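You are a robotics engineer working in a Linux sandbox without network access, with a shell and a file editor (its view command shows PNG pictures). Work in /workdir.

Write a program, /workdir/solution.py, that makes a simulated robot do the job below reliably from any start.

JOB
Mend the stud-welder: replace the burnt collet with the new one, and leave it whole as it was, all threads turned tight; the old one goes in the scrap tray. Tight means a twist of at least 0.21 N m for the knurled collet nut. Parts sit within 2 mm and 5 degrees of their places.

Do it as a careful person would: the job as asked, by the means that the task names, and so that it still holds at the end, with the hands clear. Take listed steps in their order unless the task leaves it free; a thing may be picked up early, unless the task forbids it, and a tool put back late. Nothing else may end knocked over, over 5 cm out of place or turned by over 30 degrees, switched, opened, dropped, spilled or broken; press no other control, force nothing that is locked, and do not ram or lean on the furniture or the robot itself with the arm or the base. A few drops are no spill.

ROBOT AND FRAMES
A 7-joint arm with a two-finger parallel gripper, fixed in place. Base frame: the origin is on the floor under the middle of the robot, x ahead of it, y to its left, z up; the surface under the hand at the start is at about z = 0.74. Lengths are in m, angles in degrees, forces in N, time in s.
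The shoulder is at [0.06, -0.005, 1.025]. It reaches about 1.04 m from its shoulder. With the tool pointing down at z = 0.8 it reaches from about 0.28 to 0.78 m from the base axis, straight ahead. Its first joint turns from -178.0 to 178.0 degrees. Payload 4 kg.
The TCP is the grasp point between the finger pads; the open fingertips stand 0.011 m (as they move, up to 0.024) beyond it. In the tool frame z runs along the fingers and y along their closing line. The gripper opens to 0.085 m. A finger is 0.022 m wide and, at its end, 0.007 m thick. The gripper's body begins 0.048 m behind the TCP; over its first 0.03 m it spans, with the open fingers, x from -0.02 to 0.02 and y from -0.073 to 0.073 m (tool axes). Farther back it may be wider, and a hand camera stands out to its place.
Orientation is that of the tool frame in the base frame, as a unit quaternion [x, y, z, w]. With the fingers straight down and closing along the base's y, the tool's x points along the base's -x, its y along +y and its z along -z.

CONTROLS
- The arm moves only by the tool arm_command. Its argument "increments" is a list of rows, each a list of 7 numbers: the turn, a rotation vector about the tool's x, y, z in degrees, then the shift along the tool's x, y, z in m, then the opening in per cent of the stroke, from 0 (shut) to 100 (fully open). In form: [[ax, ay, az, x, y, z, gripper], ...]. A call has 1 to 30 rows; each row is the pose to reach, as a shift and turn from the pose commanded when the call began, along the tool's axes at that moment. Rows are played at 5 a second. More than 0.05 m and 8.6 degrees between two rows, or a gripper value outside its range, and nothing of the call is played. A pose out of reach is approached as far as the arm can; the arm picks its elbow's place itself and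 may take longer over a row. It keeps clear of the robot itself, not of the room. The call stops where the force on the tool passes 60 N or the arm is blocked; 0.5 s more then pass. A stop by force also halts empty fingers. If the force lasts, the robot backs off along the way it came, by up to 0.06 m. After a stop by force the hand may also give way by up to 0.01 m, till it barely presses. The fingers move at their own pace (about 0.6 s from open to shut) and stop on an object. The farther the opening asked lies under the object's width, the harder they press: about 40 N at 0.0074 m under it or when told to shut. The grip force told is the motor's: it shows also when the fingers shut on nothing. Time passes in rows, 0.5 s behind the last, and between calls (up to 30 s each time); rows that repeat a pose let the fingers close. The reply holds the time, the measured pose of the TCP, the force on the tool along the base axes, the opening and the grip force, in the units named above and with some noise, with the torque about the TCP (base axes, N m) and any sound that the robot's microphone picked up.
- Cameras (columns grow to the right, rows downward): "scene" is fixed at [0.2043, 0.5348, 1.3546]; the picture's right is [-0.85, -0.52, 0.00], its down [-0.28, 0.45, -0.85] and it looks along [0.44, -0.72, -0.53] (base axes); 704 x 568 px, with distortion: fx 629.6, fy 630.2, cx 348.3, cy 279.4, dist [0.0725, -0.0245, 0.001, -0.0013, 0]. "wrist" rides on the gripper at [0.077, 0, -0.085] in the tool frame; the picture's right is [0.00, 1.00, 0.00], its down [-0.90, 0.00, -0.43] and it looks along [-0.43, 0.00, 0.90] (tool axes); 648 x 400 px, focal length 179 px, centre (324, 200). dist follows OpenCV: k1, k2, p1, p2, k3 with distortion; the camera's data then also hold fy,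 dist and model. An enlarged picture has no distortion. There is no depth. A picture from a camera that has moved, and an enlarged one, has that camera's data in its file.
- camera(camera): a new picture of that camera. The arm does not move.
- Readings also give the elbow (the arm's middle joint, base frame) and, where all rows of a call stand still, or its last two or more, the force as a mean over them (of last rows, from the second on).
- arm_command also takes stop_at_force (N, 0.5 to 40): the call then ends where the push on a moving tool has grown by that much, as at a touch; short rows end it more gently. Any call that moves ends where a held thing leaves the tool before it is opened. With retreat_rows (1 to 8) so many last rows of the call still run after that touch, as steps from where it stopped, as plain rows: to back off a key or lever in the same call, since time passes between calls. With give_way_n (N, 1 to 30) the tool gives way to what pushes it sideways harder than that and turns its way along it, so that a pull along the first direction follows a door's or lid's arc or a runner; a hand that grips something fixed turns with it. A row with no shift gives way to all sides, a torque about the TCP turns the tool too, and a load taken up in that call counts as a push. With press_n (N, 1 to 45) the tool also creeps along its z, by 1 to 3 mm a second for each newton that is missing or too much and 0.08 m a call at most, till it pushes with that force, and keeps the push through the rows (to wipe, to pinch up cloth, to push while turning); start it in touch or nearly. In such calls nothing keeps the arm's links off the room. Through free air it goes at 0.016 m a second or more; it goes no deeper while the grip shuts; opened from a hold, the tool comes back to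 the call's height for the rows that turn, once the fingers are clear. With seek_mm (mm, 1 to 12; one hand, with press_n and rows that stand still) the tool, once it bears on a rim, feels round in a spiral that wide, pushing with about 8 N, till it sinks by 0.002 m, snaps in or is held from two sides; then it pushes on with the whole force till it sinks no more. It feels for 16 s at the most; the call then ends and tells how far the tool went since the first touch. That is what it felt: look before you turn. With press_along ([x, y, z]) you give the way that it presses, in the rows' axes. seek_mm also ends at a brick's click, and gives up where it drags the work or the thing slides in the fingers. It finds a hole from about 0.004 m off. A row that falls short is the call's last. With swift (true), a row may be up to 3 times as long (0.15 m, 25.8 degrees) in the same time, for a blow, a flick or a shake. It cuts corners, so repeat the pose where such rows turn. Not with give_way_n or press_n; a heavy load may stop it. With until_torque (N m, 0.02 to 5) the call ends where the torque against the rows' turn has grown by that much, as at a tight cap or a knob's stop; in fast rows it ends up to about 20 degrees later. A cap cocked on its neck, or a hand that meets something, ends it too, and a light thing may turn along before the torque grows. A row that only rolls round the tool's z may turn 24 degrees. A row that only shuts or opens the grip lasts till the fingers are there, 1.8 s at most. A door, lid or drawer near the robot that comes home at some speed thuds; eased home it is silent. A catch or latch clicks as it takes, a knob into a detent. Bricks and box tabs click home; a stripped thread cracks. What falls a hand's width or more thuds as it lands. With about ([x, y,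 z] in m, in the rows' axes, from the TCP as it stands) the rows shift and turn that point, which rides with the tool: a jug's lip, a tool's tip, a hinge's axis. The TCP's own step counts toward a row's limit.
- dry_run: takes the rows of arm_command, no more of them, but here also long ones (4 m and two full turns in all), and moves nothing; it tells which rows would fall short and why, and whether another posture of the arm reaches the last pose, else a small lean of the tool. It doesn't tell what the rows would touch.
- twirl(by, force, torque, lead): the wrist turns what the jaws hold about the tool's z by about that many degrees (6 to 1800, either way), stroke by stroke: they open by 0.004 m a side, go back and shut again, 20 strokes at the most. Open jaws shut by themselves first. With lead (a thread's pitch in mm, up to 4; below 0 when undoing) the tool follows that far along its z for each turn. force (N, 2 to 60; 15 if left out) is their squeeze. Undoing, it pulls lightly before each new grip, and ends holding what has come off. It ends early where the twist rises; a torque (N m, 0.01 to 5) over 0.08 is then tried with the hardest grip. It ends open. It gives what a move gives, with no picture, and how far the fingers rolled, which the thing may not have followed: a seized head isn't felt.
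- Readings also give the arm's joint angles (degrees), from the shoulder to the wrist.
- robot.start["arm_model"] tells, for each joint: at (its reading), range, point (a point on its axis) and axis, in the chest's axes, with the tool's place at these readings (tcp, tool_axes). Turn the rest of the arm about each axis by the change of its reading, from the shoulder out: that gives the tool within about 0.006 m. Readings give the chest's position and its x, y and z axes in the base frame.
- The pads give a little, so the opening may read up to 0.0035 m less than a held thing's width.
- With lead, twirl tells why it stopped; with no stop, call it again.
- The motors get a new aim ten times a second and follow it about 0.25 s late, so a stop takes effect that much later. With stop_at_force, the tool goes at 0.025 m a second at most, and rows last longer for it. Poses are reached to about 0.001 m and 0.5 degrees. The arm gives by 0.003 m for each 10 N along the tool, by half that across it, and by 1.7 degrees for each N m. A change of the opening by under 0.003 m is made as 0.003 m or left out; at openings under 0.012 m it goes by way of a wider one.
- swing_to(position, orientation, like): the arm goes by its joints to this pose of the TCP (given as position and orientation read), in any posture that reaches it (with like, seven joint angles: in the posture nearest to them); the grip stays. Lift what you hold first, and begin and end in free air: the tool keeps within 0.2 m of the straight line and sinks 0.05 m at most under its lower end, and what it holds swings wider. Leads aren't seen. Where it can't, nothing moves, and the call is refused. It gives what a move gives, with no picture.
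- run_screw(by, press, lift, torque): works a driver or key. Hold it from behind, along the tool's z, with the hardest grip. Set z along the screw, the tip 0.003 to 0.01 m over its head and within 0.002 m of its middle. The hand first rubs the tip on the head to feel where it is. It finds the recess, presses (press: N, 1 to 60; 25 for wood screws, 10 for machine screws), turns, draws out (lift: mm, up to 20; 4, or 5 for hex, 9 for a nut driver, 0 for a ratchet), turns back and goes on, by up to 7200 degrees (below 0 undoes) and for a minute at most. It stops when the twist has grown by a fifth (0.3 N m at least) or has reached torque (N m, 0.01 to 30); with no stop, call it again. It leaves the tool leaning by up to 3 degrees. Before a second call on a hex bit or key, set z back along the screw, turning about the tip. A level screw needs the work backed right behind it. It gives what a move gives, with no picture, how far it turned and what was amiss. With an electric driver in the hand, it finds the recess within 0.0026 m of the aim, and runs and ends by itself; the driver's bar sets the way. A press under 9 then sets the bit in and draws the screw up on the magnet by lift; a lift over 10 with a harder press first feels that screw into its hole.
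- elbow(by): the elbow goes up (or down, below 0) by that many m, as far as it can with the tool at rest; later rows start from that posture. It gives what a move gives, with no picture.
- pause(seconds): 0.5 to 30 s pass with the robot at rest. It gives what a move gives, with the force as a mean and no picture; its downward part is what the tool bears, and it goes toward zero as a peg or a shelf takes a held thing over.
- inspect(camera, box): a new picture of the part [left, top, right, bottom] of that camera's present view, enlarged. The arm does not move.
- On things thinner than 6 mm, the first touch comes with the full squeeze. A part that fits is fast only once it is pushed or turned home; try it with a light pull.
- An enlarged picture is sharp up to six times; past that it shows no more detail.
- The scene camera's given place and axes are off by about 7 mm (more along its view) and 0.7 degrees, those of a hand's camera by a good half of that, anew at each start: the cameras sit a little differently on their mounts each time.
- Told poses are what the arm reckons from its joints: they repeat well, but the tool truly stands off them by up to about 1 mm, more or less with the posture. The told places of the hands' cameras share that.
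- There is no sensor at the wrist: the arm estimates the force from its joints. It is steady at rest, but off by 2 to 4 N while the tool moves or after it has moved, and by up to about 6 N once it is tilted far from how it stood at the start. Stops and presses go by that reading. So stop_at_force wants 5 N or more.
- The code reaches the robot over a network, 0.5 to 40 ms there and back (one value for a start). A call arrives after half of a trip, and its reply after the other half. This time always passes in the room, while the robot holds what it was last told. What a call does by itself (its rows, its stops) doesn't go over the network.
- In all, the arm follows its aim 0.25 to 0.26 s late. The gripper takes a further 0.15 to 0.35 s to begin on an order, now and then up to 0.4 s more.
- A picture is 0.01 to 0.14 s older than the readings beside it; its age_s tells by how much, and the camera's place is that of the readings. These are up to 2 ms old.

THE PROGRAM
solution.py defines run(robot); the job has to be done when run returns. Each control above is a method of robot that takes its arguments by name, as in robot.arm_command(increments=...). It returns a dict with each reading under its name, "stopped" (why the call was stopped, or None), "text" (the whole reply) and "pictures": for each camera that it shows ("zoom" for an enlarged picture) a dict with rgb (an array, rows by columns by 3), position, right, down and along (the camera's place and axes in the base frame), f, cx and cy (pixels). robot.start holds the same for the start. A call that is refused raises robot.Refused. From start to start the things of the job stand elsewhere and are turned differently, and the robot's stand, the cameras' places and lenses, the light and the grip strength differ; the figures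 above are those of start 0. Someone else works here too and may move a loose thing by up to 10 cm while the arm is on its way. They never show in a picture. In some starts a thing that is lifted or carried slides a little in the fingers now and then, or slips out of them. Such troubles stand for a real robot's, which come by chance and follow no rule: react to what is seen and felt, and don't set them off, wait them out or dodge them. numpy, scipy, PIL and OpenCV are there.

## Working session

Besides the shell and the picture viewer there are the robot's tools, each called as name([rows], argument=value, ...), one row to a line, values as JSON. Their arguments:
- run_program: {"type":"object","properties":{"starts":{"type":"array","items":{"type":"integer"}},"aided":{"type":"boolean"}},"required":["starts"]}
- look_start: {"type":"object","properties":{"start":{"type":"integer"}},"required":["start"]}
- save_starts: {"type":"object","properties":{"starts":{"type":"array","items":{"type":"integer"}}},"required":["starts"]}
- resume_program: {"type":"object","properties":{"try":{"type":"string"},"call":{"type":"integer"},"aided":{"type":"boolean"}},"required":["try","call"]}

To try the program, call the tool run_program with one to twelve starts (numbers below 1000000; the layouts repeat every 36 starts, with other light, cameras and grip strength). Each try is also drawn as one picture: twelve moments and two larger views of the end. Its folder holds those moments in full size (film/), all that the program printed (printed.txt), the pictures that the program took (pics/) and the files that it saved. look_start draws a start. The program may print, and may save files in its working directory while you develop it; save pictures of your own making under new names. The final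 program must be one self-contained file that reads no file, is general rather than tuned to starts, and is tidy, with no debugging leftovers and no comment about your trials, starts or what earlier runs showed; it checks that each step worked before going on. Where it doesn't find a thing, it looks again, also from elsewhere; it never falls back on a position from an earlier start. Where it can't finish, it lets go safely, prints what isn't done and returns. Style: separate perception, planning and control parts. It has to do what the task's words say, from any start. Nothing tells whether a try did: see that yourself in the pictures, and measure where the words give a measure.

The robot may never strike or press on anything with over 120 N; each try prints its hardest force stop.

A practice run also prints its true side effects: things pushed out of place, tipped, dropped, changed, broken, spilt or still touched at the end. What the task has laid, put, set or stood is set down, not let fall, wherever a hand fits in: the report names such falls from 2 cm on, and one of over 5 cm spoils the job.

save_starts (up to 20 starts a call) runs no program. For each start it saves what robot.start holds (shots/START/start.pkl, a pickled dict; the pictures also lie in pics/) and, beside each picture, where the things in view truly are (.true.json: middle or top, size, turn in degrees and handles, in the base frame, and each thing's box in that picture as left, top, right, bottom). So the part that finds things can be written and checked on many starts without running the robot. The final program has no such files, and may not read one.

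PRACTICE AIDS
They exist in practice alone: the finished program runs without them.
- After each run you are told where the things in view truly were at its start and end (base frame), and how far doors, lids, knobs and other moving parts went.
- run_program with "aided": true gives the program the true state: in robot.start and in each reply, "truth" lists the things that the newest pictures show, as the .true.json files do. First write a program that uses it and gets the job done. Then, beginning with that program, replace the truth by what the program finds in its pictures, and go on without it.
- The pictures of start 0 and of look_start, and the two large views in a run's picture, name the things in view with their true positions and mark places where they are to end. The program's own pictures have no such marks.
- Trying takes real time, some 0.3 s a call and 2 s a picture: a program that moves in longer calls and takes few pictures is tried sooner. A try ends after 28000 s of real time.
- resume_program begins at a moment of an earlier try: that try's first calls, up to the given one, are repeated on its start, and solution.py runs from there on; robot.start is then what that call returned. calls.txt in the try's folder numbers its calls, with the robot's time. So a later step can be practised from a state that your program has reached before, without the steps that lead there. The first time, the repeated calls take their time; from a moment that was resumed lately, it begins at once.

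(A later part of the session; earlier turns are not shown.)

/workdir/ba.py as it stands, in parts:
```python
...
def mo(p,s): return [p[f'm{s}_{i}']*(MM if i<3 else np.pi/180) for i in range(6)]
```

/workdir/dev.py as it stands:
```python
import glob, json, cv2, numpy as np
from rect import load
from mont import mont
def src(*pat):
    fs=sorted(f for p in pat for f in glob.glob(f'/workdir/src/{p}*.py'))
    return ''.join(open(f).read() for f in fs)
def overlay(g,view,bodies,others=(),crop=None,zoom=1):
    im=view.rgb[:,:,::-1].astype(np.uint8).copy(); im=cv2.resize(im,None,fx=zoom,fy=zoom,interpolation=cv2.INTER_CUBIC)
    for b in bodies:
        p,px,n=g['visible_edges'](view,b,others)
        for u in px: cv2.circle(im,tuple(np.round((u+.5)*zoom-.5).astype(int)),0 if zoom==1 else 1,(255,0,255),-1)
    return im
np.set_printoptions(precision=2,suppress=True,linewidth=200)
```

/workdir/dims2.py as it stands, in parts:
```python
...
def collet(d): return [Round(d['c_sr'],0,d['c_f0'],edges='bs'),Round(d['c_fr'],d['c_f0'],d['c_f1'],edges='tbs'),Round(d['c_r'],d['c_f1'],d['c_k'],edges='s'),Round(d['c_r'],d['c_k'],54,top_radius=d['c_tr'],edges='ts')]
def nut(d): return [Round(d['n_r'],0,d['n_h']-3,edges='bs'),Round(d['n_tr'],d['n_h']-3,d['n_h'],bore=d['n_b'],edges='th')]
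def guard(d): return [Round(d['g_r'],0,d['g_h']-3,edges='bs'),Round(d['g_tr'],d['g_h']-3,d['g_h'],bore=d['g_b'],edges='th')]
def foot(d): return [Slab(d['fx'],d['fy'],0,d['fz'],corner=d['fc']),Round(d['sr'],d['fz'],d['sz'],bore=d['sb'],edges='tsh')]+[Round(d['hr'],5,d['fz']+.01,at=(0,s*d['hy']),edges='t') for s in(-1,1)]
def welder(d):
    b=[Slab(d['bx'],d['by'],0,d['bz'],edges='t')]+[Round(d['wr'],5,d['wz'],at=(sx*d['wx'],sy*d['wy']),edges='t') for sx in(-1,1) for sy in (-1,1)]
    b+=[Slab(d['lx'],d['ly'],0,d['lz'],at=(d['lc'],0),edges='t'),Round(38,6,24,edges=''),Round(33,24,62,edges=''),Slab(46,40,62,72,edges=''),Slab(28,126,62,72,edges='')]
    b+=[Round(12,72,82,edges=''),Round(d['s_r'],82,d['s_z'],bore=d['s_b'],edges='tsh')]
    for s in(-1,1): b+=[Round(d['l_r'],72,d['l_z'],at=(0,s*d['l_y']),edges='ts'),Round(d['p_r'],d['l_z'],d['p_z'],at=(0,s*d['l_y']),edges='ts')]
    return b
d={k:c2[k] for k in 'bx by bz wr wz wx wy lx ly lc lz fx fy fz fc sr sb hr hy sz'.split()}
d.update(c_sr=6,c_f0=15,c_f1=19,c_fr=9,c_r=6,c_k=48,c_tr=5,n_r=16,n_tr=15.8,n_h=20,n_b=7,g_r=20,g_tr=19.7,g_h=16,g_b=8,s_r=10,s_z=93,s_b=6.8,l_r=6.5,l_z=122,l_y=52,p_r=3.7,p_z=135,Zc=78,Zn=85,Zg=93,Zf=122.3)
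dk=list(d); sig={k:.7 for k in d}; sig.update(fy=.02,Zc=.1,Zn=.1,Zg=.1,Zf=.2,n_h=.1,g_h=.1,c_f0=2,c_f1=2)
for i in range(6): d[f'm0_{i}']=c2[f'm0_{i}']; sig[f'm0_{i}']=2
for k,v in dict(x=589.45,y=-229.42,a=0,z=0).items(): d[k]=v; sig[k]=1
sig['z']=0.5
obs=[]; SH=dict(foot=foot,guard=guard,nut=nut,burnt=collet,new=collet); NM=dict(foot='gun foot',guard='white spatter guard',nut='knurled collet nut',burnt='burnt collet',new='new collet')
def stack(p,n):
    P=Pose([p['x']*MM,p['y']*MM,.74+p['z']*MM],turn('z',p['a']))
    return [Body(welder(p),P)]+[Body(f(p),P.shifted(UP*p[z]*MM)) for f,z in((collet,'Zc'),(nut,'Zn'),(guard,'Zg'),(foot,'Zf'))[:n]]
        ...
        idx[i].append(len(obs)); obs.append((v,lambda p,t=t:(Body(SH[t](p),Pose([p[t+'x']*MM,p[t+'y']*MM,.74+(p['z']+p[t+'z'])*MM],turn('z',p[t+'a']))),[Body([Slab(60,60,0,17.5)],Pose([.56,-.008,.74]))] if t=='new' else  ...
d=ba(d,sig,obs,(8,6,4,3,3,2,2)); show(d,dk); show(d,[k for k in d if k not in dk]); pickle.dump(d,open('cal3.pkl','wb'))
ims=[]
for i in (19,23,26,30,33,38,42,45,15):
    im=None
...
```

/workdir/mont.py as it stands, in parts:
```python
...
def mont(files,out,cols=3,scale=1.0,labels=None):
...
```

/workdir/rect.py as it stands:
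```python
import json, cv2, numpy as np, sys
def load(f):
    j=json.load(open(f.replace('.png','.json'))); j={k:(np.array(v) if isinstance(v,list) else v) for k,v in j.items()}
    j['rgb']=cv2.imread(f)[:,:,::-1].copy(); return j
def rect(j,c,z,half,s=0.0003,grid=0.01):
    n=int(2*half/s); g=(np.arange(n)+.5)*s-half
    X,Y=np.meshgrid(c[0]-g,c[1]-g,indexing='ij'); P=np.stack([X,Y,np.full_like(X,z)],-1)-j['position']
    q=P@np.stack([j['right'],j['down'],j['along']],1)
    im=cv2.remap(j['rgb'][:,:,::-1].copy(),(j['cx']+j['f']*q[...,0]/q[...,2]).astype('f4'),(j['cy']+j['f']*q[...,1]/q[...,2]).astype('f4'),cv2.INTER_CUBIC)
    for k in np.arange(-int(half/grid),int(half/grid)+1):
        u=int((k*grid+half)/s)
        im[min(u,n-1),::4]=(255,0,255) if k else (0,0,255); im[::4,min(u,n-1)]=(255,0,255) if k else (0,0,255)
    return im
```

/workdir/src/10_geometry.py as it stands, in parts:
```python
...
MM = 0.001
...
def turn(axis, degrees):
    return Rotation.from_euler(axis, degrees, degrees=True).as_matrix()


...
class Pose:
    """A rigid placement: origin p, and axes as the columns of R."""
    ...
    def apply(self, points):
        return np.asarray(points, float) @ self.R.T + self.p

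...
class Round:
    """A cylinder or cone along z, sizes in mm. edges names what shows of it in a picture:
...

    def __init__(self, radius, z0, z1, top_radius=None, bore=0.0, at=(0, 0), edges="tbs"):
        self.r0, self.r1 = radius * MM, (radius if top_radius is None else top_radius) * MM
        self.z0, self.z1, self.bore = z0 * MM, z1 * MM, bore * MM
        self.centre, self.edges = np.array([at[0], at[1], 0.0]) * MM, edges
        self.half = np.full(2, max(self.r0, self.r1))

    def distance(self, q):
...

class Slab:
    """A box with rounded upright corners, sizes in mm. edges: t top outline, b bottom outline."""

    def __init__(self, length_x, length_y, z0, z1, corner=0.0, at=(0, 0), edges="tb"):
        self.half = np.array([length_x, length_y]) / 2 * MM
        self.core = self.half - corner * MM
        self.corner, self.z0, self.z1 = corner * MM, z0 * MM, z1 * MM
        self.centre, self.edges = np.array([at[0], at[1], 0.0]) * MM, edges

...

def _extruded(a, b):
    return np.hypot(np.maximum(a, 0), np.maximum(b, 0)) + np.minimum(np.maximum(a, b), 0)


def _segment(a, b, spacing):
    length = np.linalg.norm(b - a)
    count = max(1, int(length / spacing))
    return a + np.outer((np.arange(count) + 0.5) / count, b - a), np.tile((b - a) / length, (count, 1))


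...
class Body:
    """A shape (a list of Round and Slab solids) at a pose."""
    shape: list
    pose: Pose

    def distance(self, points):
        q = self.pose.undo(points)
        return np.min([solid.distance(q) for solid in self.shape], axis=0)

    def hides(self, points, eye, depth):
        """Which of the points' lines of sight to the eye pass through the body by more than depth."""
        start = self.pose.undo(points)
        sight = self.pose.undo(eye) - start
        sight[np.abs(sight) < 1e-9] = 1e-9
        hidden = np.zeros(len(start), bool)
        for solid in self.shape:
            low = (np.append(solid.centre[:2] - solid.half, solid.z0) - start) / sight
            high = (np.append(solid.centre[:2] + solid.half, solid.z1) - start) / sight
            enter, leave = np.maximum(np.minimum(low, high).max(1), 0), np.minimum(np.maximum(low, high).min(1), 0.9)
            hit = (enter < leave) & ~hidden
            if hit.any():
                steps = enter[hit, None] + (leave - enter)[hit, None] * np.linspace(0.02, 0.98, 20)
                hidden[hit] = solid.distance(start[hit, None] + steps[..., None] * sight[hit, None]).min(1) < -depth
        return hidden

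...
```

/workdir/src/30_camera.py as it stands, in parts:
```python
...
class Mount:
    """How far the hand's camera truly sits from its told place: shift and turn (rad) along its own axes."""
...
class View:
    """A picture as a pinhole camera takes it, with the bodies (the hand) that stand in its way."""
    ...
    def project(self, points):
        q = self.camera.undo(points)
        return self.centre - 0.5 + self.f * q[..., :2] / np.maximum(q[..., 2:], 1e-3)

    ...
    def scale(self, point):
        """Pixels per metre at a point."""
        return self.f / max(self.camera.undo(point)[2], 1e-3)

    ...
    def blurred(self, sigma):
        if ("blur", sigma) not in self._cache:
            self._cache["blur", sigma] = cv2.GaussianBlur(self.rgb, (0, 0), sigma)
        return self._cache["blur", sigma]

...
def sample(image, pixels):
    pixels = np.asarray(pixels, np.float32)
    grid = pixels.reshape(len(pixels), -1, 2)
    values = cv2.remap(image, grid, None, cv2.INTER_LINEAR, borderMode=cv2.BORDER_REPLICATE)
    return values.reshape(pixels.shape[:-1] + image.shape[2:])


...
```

View /workdir/v/a.png

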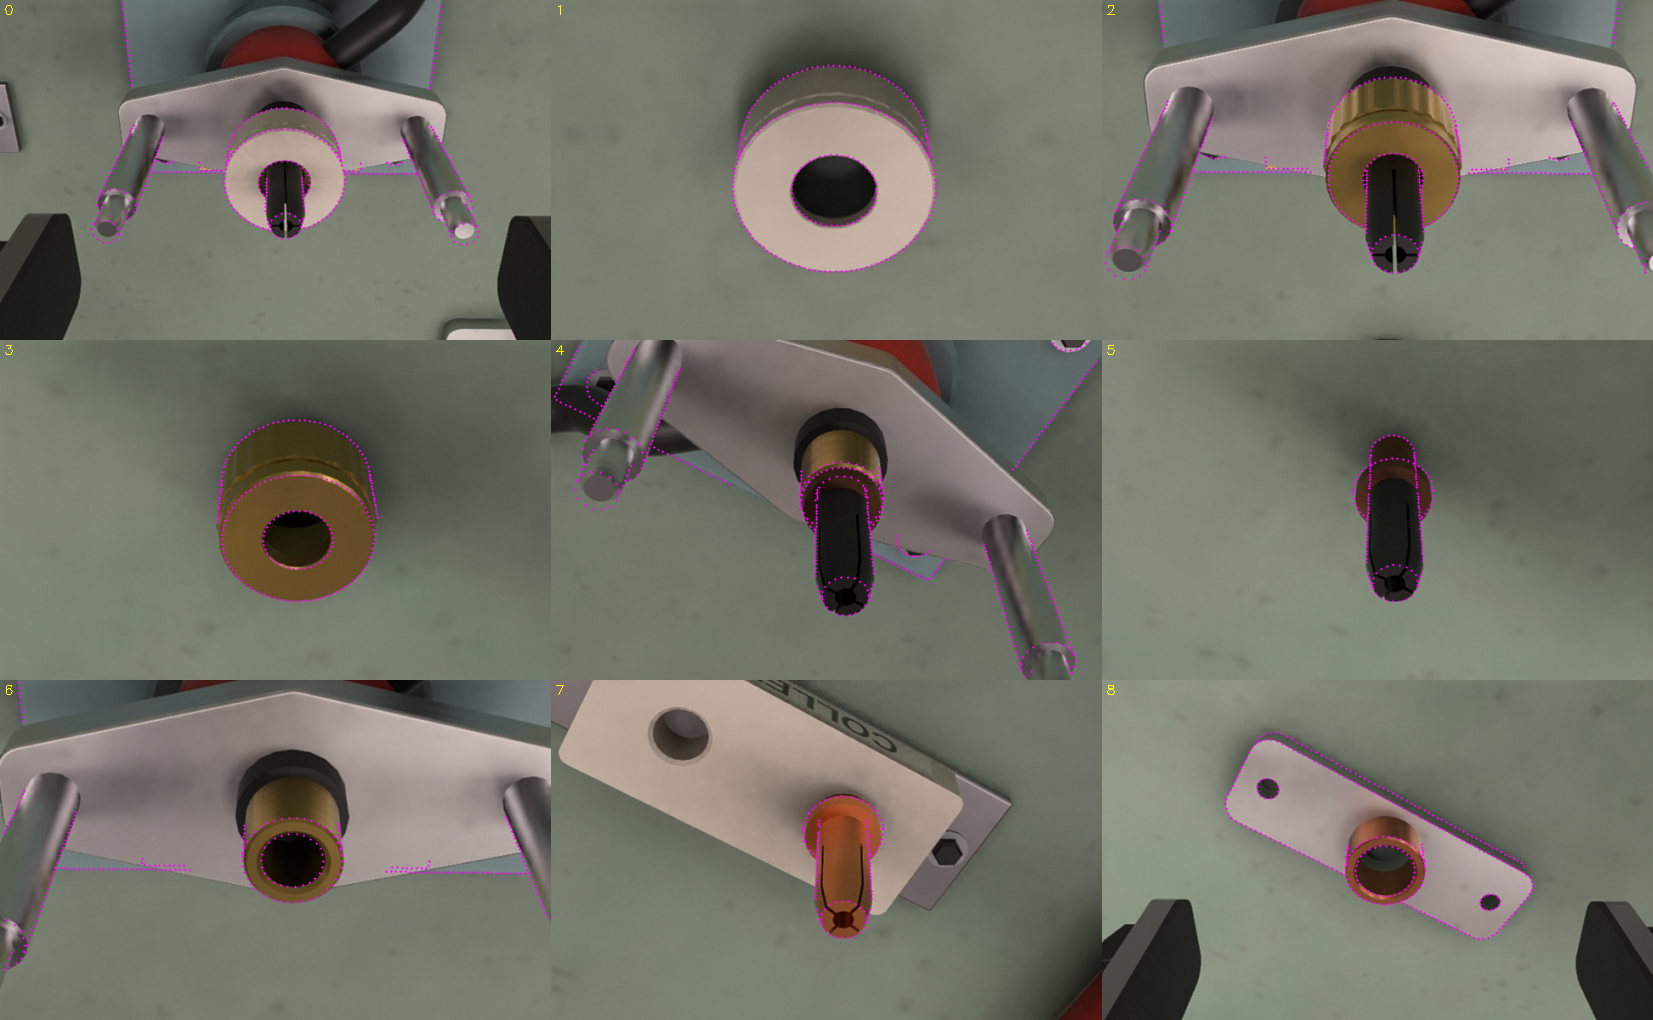

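```bash
cd /workdir; rm -f v/*.png; cat > t.py <<'EOF'
from ba import *
import pickle
D=pickle.load(open('D.pkl','rb')); d=pickle.load(open('cal3.pkl','rb'))
def V(i): m=Mount(); m.offset=np.array(mo(d,0)); return View(D[i]['pic'],m)
def crop(i,P,h,g=.6):
    v=V(i); u=v.project(np.array(P)); r=h*v.scale(np.array(P)); a=np.linspace(-r,r,400); G=np.stack(np.meshgrid(u[0]+a,u[1]+a),-1)
    im=cv2.remap(v.rgb,G.astype('f4'),None,cv2.INTER_CUBIC).clip(0,255)[:,:,::-1]; return (255*(im/255)**g).astype('u1').copy()
ims=[crop(26,[.5896,-.2294-.052,.868],.014),crop(37,[.4302,-.1094,.76],.02),crop(47,D[47]['p']-[0,0,.035],.025),crop(36,D[36]['p']-[0,0,.035],.025),crop(49,[.5896,-.2294,.84],.02),crop(50,[.5896,-.2294,.84],.02)]
for i in (19,17):
    v=V(i); a=np.arange(-.08,.08,.0004); X,Y=np.meshgrid(a,a); im=sample(v.rgb,v.project(np.stack([.5896+X,-.2294+Y,0*X+.812],-1)))[:,:,::-1].astype('u1').copy()
    im[::25,::3]=(255,0,255); im[::3,::25]=(255,0,255); ims.append(im)
mont(ims,'v/a.png',4)
EOF
python3 t.py
```

```text
(no output)
```

View /workdir/v/a.png

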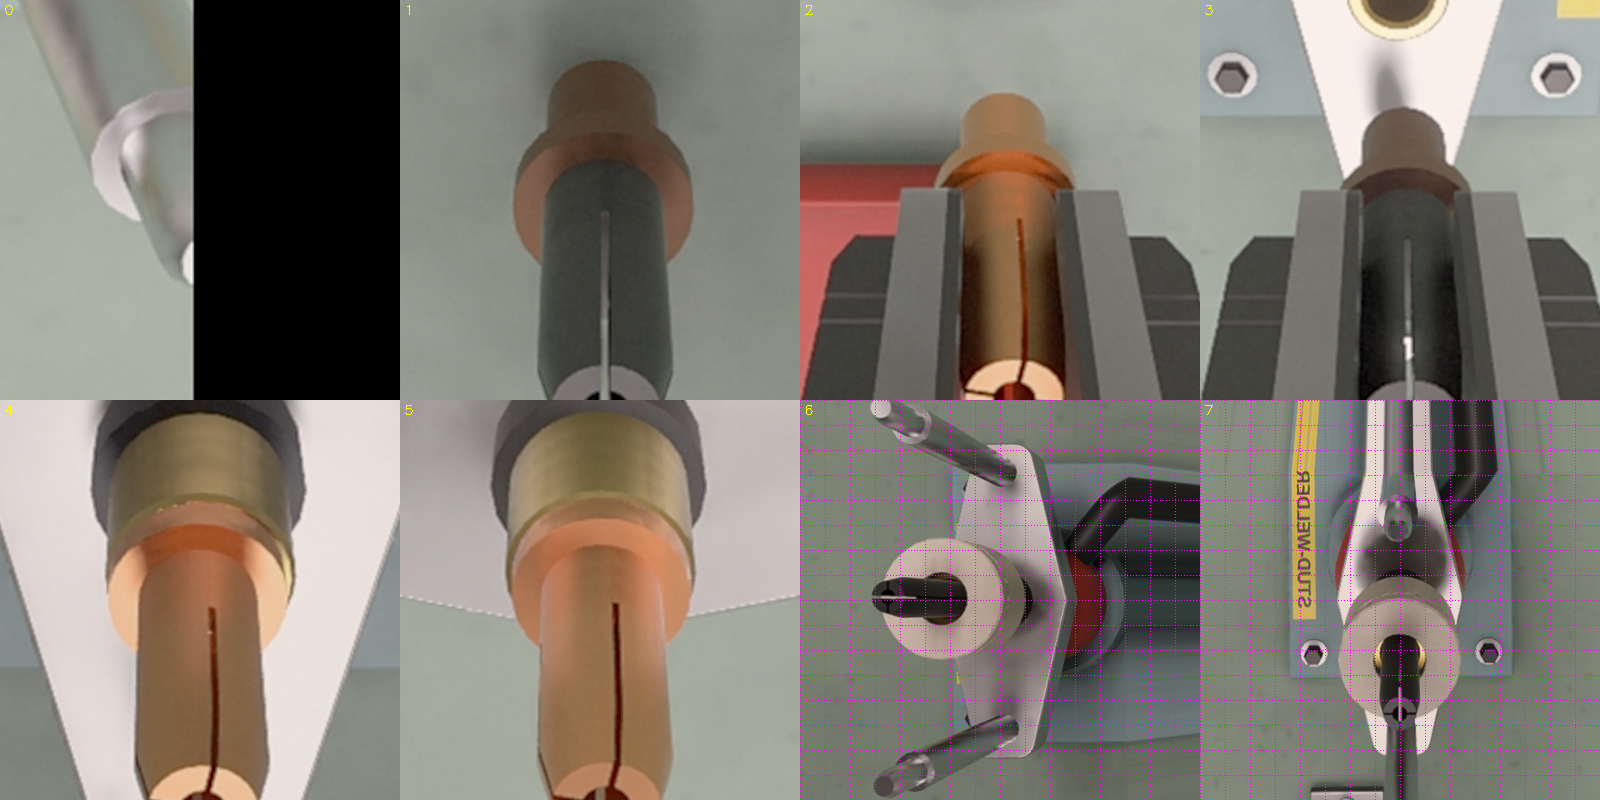

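```bash
cd /workdir; rm -f v/*.png; cat e10.py | head -30; python3 - <<'EOF'
s=open('src/10_geometry.py').read()
a=s.index('class Slab:'); b=s.index('def _extruded')
s=s[:a]+'''class Prism:
    """A convex polygon (corners anticlockwise) drawn out along z, sizes in mm. edges: t top, b bottom outline."""

    def __init__(self, corners, z0, z1, edges=""):
        self.corners, self.z0, self.z1, self.edges = np.array(corners, float) * MM, z0 * MM, z1 * MM, edges
        sides = np.roll(self.corners, -1, 0) - self.corners
        self.normals = sides[:, ::-1] * (1, -1) / np.linalg.norm(sides, axis=1, keepdims=True)
        self.limits = np.sum(self.normals * self.corners, 1)
        self.low, self.high = np.append(self.corners.min(0), self.z0), np.append(self.corners.max(0), self.z1)

    def distance(self, q):
        side = (q[..., :2] @ self.normals.T - self.limits).max(-1)
        return _extruded(side, np.maximum(self.z0 - q[..., 2], q[..., 2] - self.z1))

    def _polygon(self, z):
        return np.column_stack([self.corners, np.full(len(self.corners), z)])

    def hull(self):
        return np.vstack([self._polygon(self.z0), self._polygon(self.z1)])

    def outline(self, eye, spacing):
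        polygons = [self._polygon(z) for key, z in (("t", self.z1), ("b", self.z0)) if key in self.edges]
        return [_segment(a, b, spacing) for polygon in polygons for a, b in zip(polygon, np.roll(polygon, -1, 0))]


def slab(length_x, length_y, z0, z1, corner=0.0, at=(0, 0), edges=""):
    """A box with rounded upright corners, sizes in mm."""
    core, corners = np.array([length_x, length_y]) / 2 - corner, []
    for quadrant, signs in enumerate([(1, 1), (-1, 1), (-1, -1), (1, -1)]):
        for a in (quadrant + np.linspace(0, 1, 6 if corner else 1)) * np.pi / 2:
            corners.append(at + core * signs + corner * np.array([np.cos(a), np.sin(a)]))
    return Prism(corners, z0, z1, edges)


'''+s[b:]
s=s.replace('''        self.half = np.full(2, max(self.r0, self.r1))
''','''        widest = max(self.r0, self.r1)
        self.low, self.high = self.centre + (-widest, -widest, self.z0), self.centre + (widest, widest, self.z1)
''').replace('''            low = (np.append(solid.centre[:2] - solid.half, solid.z0) - start) / sight
            high = (np.append(solid.centre[:2] + solid.half, solid.z1) - start) / sight
''','''            low, high = (solid.low - start) / sight, (solid.high - start) / sight
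''').replace('Round and Slab','Round and Prism').replace('at=(0, 0), edges="tbs"','at=(0, 0), edges=""')
open('src/10_geometry.py','w').write(s)
s=open('dims2.py').read()
s=s.replace('Slab(','slab(').replace("corner=d['fc'])","corner=d['fc'],edges='tb')")
s=s.replace("slab(46,40,62,72,edges=''),slab(28,126,62,72,edges='')]","Prism([(d['y_w'],0),(d['y_e'],d['y_l']-3),(d['y_e']-4,d['y_l']),(4-d['y_e'],d['y_l']),(-d['y_e'],d['y_l']-3),(-d['y_w'],0),(-d['y_e'],3-d['y_l']),(4-d['y_e'],-d['y_l']),(d['y_e']-4,-d['y_l']),(d['y_e'],3-d['y_l'])],62,d['y_z'],'t')]")
s=s.replace("Round(d['p_r'],d['l_z'],d['p_z'],at=(0,s*d['l_y']),edges='ts')","Round(d['p_r'],d['l_z'],130,at=(0,s*d['l_y']),edges='s'),Round(d['p_r'],130,d['p_z'],top_radius=d['p_t'],at=(0,s*d['l_y']),edges='t')")
s=s.replace("c_sr=6,c_f0=15,c_f1=19,c_fr=9,c_r=6,c_k=48,c_tr=5,","y_w=25,y_e=10,y_l=62,y_z=72,p_t=2.3,c_sr=5.7,c_f0=17,c_f1=21,c_fr=9,c_r=6,c_k=48,c_tr=4.6,").replace("s_z=93,s_b=6.8,l_r=6.5","s_z=95,s_b=6.1,l_r=6").replace("p_z=135","p_z=134").replace("c_f0=2,c_f1=2","c_f0=.1,c_f1=.3").replace("sig['z']=0.5","sig['z']=0.5; sig['a']=.02").replace("(8,6,4,3,3,2,2)","(6,4,3,3,2,2)")
s=s.replace("Round(d['n_r'],0,d['n_h']-3,edges='bs'),Round(d['n_tr'],d['n_h']-3,","Round(d['n_r'],0,d['n_h']-4,edges='bs'),Round(d['n_tr'],d['n_h']-4,")
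s=s.replace("(19,23,26,30,33,38,42,45,15)","(19,38,49)")
open('dims2.py','w').write(s)
EOF
python3 dims2.py
cat > t.py <<'EOF'
from dev import *
import pickle
exec(src('00','10','30'))
for n in range(20):
    s=pickle.load(open(f'shots/{n}/start.pkl','rb')); v=View(s['pictures']['wrist']); T={t['name']:t for t in (lambda j:j if isinstance(j,list) else j['things'])(json.load(open(f'shots/{n}/pics/000_wrist.true.json')))}
    L=np.log(v.blurred(1.0)+4); ab=np.dstack([L[...,0]-L[...,1],L[...,2]-L[...,1]])
    g=(ab[...,0]<-0.03)&(ab[...,1]<0.0)&(v.rgb[...,1]>60); m=np.median(ab[g],0)
    out=f"{n:2d} G={np.median(v.rgb[...,1][g]):.0f} bench {m} a%{np.percentile(ab[g][:,0]-m[0],[2,98])} b%{np.percentile(ab[g][:,1]-m[1],[2,98])}"
    if 'gun foot' in T:
        W=Pose([*T['gun foot']['centre'][:2],.74],turn('z',T['gun foot']['yaw']+90))
        for nm,p in dict(label=(-.051,0.0,.008),base=(-.045,.048,.008),holder=(-.03,.2,.02),tray=(0,.39,.004)).items():
            out+=f" {nm} {sample(ab,v.project(W.apply(p))[None])[0]-m}"
    if 'new collet' in T:
        u=v.project(np.array(T['new collet']['centre'])).astype(int); q=ab[max(0,u[1]-5):u[1]+6,u[0]-5:u[0]+6].reshape(-1,2)-m
        out+=f" cu {q[q[:,0].argmax()]}"
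    print(out)
EOF
python3 t.py
```

```text
Z=lambda z:np.array([0,0,z])
def run(robot):
    a=Arm(robot); W=np.array([0.5895,-0.2295,0]); R=down(90)
    def tr(name):
        r=robot.inspect(camera='wrist',box=[224,150,424,350]); t=truth(r,name); return t and (t['centre'],t['foot_top_z'])
    def st(tag): print(tag,round(a.pm[2],4),a.F[2],(a.r['stopped'] or '')[:40],a.r.get('heard'))
    def test(name,z,wo):
        a.move(W+Z(z),stop_at_force=8); a.grip(0,1); st('grip'); print(tr(name))
        a.move(W+Z(z+0.012),step=0.001,stop_at_force=5); st('pull'); print(tr(name))
        a.move(W+Z(z+0.03),step=0.002)
        a.move(W+Z(z-0.004),step=0.002,stop_at_force=7); st('touch'); print(tr(name))
        for f in (15,30):
            a.move(hold=6,press_n=f); a.sync(); a.R=R; st('press'); print(tr(name))
        a.move(W+Z(z+0.012),step=0.001,stop_at_force=40); st('up')
    a.move(W+Z(0.95),R,w=0.06)
    a.move(W+Z(0.95)+[0,0.032,0],w=0); a.move(a.p-Z(0.07),step=0.005,stop_at_force=6); st('touch foot top')
    a.move(W+Z(0.95)); a.grip(0.06)
    test('gun foot',0.885,0.06)
    a.move(W+Z(0.95)); P=np.array([0.45,-0.36,0]); a.move(P+Z(0.95)); a.move(P+Z(0.775)); a.move(P+Z(0.755),step=0.002,stop_at_force=6); st('park')
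    a.grip(0.06); a.move(P+Z(0.83),hold=1); a.zoom(P+Z(0.75),0.065); a.move(P+Z(0.93)); a.move(W+Z(0.93))
    test('white spatter guard',0.8575,0.06)
    a.move(W+Z(0.93)); P=np.array([0.45,-0.15,0]); a.move(P+Z(0.93)); a.move(P+Z(0.775)); a.move(P+Z(0.755),step=0.002,stop_at_force=6); st('park')
    a.grip(0.06); a.move(P+Z(0.80),hold=1); a.zoom(P+Z(0.75),0.03)
    a.move(P+[0,-0.05,0.80],w=0); a.move(a.p-Z(0.05),step=0.005,stop_at_force=6); st('touch bench')
support 0.76
{'bx': 118.76, 'by': 148.68, 'bz': 6.72, 'wr': 6.88, 'wz': 8.19, 'wx': 46.12, 'wy': 60.27, 'lx': 12.15, 'ly': 85.6, 'lc': -51.18, 'lz': 7.74, 'fx': 38.17, 'fy': 128.0, 'fz': 8.97, 'fc': 8.18, 'sr': 14.87, 'sb': 10.86, 'hr': 4.16, 'hy': 51.96, 'sz': 26.13, 'y_w': 25.23, 'y_e': 11.22, 'y_l': 63.3, 'y_z': 69.6, 'p_t': 2.77, 'c_sr': 5.86, 'c_f0': 17.17, 'c_f1': 21.8, 'c_fr': 8.86, 'c_r': 5.89, 'c_k': 47.84, 'c_tr': 4.56, 'n_r': 15.77, 'n_tr': 15.04, 'n_h': 19.88, 'n_b': 6.69, 'g_r': 19.71, 'g_tr': 19.92, 'g_h': 15.78, 'g_b': 8.35, 's_r': 9.72, 's_z': 95.14, 's_b': 6.05, 'l_r': 5.93, 'l_z': 122.18, 'l_y': 51.95, 'p_r': 3.91, 'p_z': 134.24, 'Zc': 78.15, 'Zn': 84.88, 'Zg': 92.9, 'Zf': 122.39}
{'m0_0': -2.57, 'm0_1': 0.79, 'm0_2': 4.94, 'm0_3': -0.16, 'm0_4': -0.14, 'm0_5': -0.31, 'x': 589.57, 'y': -229.36, 'a': -0.0, 'z': -0.14, 'footx': 400.06, 'footy': -399.11, 'footz': 0.28, 'foota': 0.02, 'guardx': 427.87, 'guardy': -230.71, 'guardz': -0.02, 'guarda': 0.0, 'nutx': 329.66, 'nuty': -229.34, 'nutz': 0.1, 'nuta': 0.0, 'burntx': 430.19, 'burnty': -109.43, 'burntz': -0.0, 'burnta': 0.0, 'newx': 559.55, 'newy': -7.54, 'newz': 4.24, 'newa': -0.0}
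 0 G=132 bench [-0.05 -0.11] a%[-0.04  0.02] b%[-0.02  0.05] label [ 0.15 -0.32] base [-0.01  0.06] holder [0.15 0.03] tray [1.24 0.01] cu [ 0.66 -0.37]
 1 G=131 bench [-0.08 -0.15] a%[-0.03  0.03] b%[-0.02  0.06] label [ 0.18 -0.52] base [0.03 0.12] holder [0.17 0.04] tray [1.21 0.04] cu [ 0.66 -0.55]
 2 G=129 bench [-0.09 -0.18] a%[-0.02  0.03] b%[-0.02  0.03] label [ 0.19 -0.51] base [-0.03  0.12] holder [0.17 0.05] tray [1.21 0.04] cu [ 0.66 -0.54]
 3 G=134 bench [-0.05 -0.14] a%[-0.07  0.02] b%[-0.02  0.07] label [ 0.13 -0.23] base [-0.03  0.12] holder [0.16 0.09] tray [1.27 0.03] cu [ 0.39 -0.24]
 4 G=147 bench [-0.13 -0.14] a%[-0.03  0.08] b%[-0.03  0.07] label [ 0.12 -0.31] base [-0.02  0.09] holder [0.15 0.04] tray [1.26 0.02] cu [ 0.6  -0.48]
 5 G=113 bench [-0.15 -0.07] a%[-0.03  0.1 ] b%[-0.02  0.05] label [ 0.2  -0.58] base [0.02 0.13] holder [0.18 0.04] tray [1.27 0.04] cu [ 0.68 -0.53]
 6 G=142 bench [-0.07 -0.15] a%[-0.06  0.02] b%[-0.03  0.08] label [ 0.19 -0.47] base [0.01 0.1 ] holder [0.15 0.04] tray [1.22 0.03] cu [ 0.69 -0.48]
 7 G=159 bench [-0.14 -0.11] a%[-0.03  0.07] b%[-0.03  0.05] label [ 0.15 -0.44] base [ 0.08 -0.22] holder [0.18 0.01] tray [1.23 0.03] cu [0.19 0.16]
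 8 G=130 bench [-0.09 -0.13] a%[-0.09  0.03] b%[-0.02  0.06] label [ 0.05 -0.08] base [-0.05  0.1 ] holder [0.14 0.05] tray [1.31 0.01] cu [0.17 0.01]
 9 G=131 bench [-0.11 -0.12] a%[-0.03  0.05] b%[-0.02  0.06] label [ 0.19 -0.5 ] base [-0.01  0.12] holder [0.17 0.04] tray [1.25 0.03] cu [ 0.69 -0.55]
10 G=154 bench [-0.09 -0.09] a%[-0.03  0.04] b%[-0.02  0.03] label [ 0.16 -0.35] base [-0.01  0.11] holder [0.17 0.04] tray [1.24 0.03] cu [ 0.67 -0.38]
11 G=131 bench [-0.13 -0.13] a%[-0.03  0.05] b%[-0.03  0.07] label [ 0.15 -0.3 ] base [-0.05  0.11] holder [0.18 0.04] tray [1.2  0.03] cu [0.18 0.05]
12 G=152 bench [-0.07 -0.11] a%[-0.07  0.03] b%[-0.03  0.08] label [ 0.19 -0.7 ] base [-0.    0.13] holder [0.16 0.03] tray [1.11 0.04] cu [ 0.65 -0.51]
13 G=109 bench [-0.14 -0.11] a%[-0.03  0.06] b%[-0.03  0.05] label [ 0.2  -0.52] base [-0.04  0.1 ] holder [0.18 0.04] tray [1.23 0.04] cu [ 0.69 -0.4 ]
14 G=157 bench [-0.15 -0.1 ] a%[-0.09  0.11] b%[-0.03  0.08] label [ 0.18 -0.47] base [0.01 0.04] holder [0.12 0.04] tray [1.2  0.02] cu [ 0.63 -0.4 ]
15 G=166 bench [-0.11 -0.13] a%[-0.07  0.04] b%[-0.03  0.09] label [ 0.18 -0.49] base [-0.03  0.11] holder [0.16 0.04] tray [1.17 0.04] cu [ 0.57 -0.35]
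16 G=174 bench [-0.12 -0.11] a%[-0.11  0.04] b%[-0.02  0.07] label [ 0.15 -0.28] base [0.   0.05] holder [0.21 0.01] tray [ 1.36 -0.01] cu [ 0.65 -0.42]
17 G=137 bench [-0.2  -0.08] a%[-0.04  0.16] b%[-0.03  0.07] label [ 0.19 -0.52] base [-0.02  0.08] holder [0.17 0.02] tray [1.23 0.02] cu [ 0.59 -0.37]
18 G=137 bench [-0.17 -0.09] a%[-0.02  0.12] b%[-0.02  0.05] label [ 0.21 -0.66] base [-0.03  0.11] holder [0.18 0.04] tray [1.21 0.04] cu [0.13 0.07]
19 G=155 bench [-0.12 -0.13] a%[-0.04  0.04] b%[-0.03  0.08] label [ 0.13 -0.32] base [ 0.18 -0.57] holder [0.15 0.04] tray [1.18 0.04] cu [ 0.81 -0.59]
```

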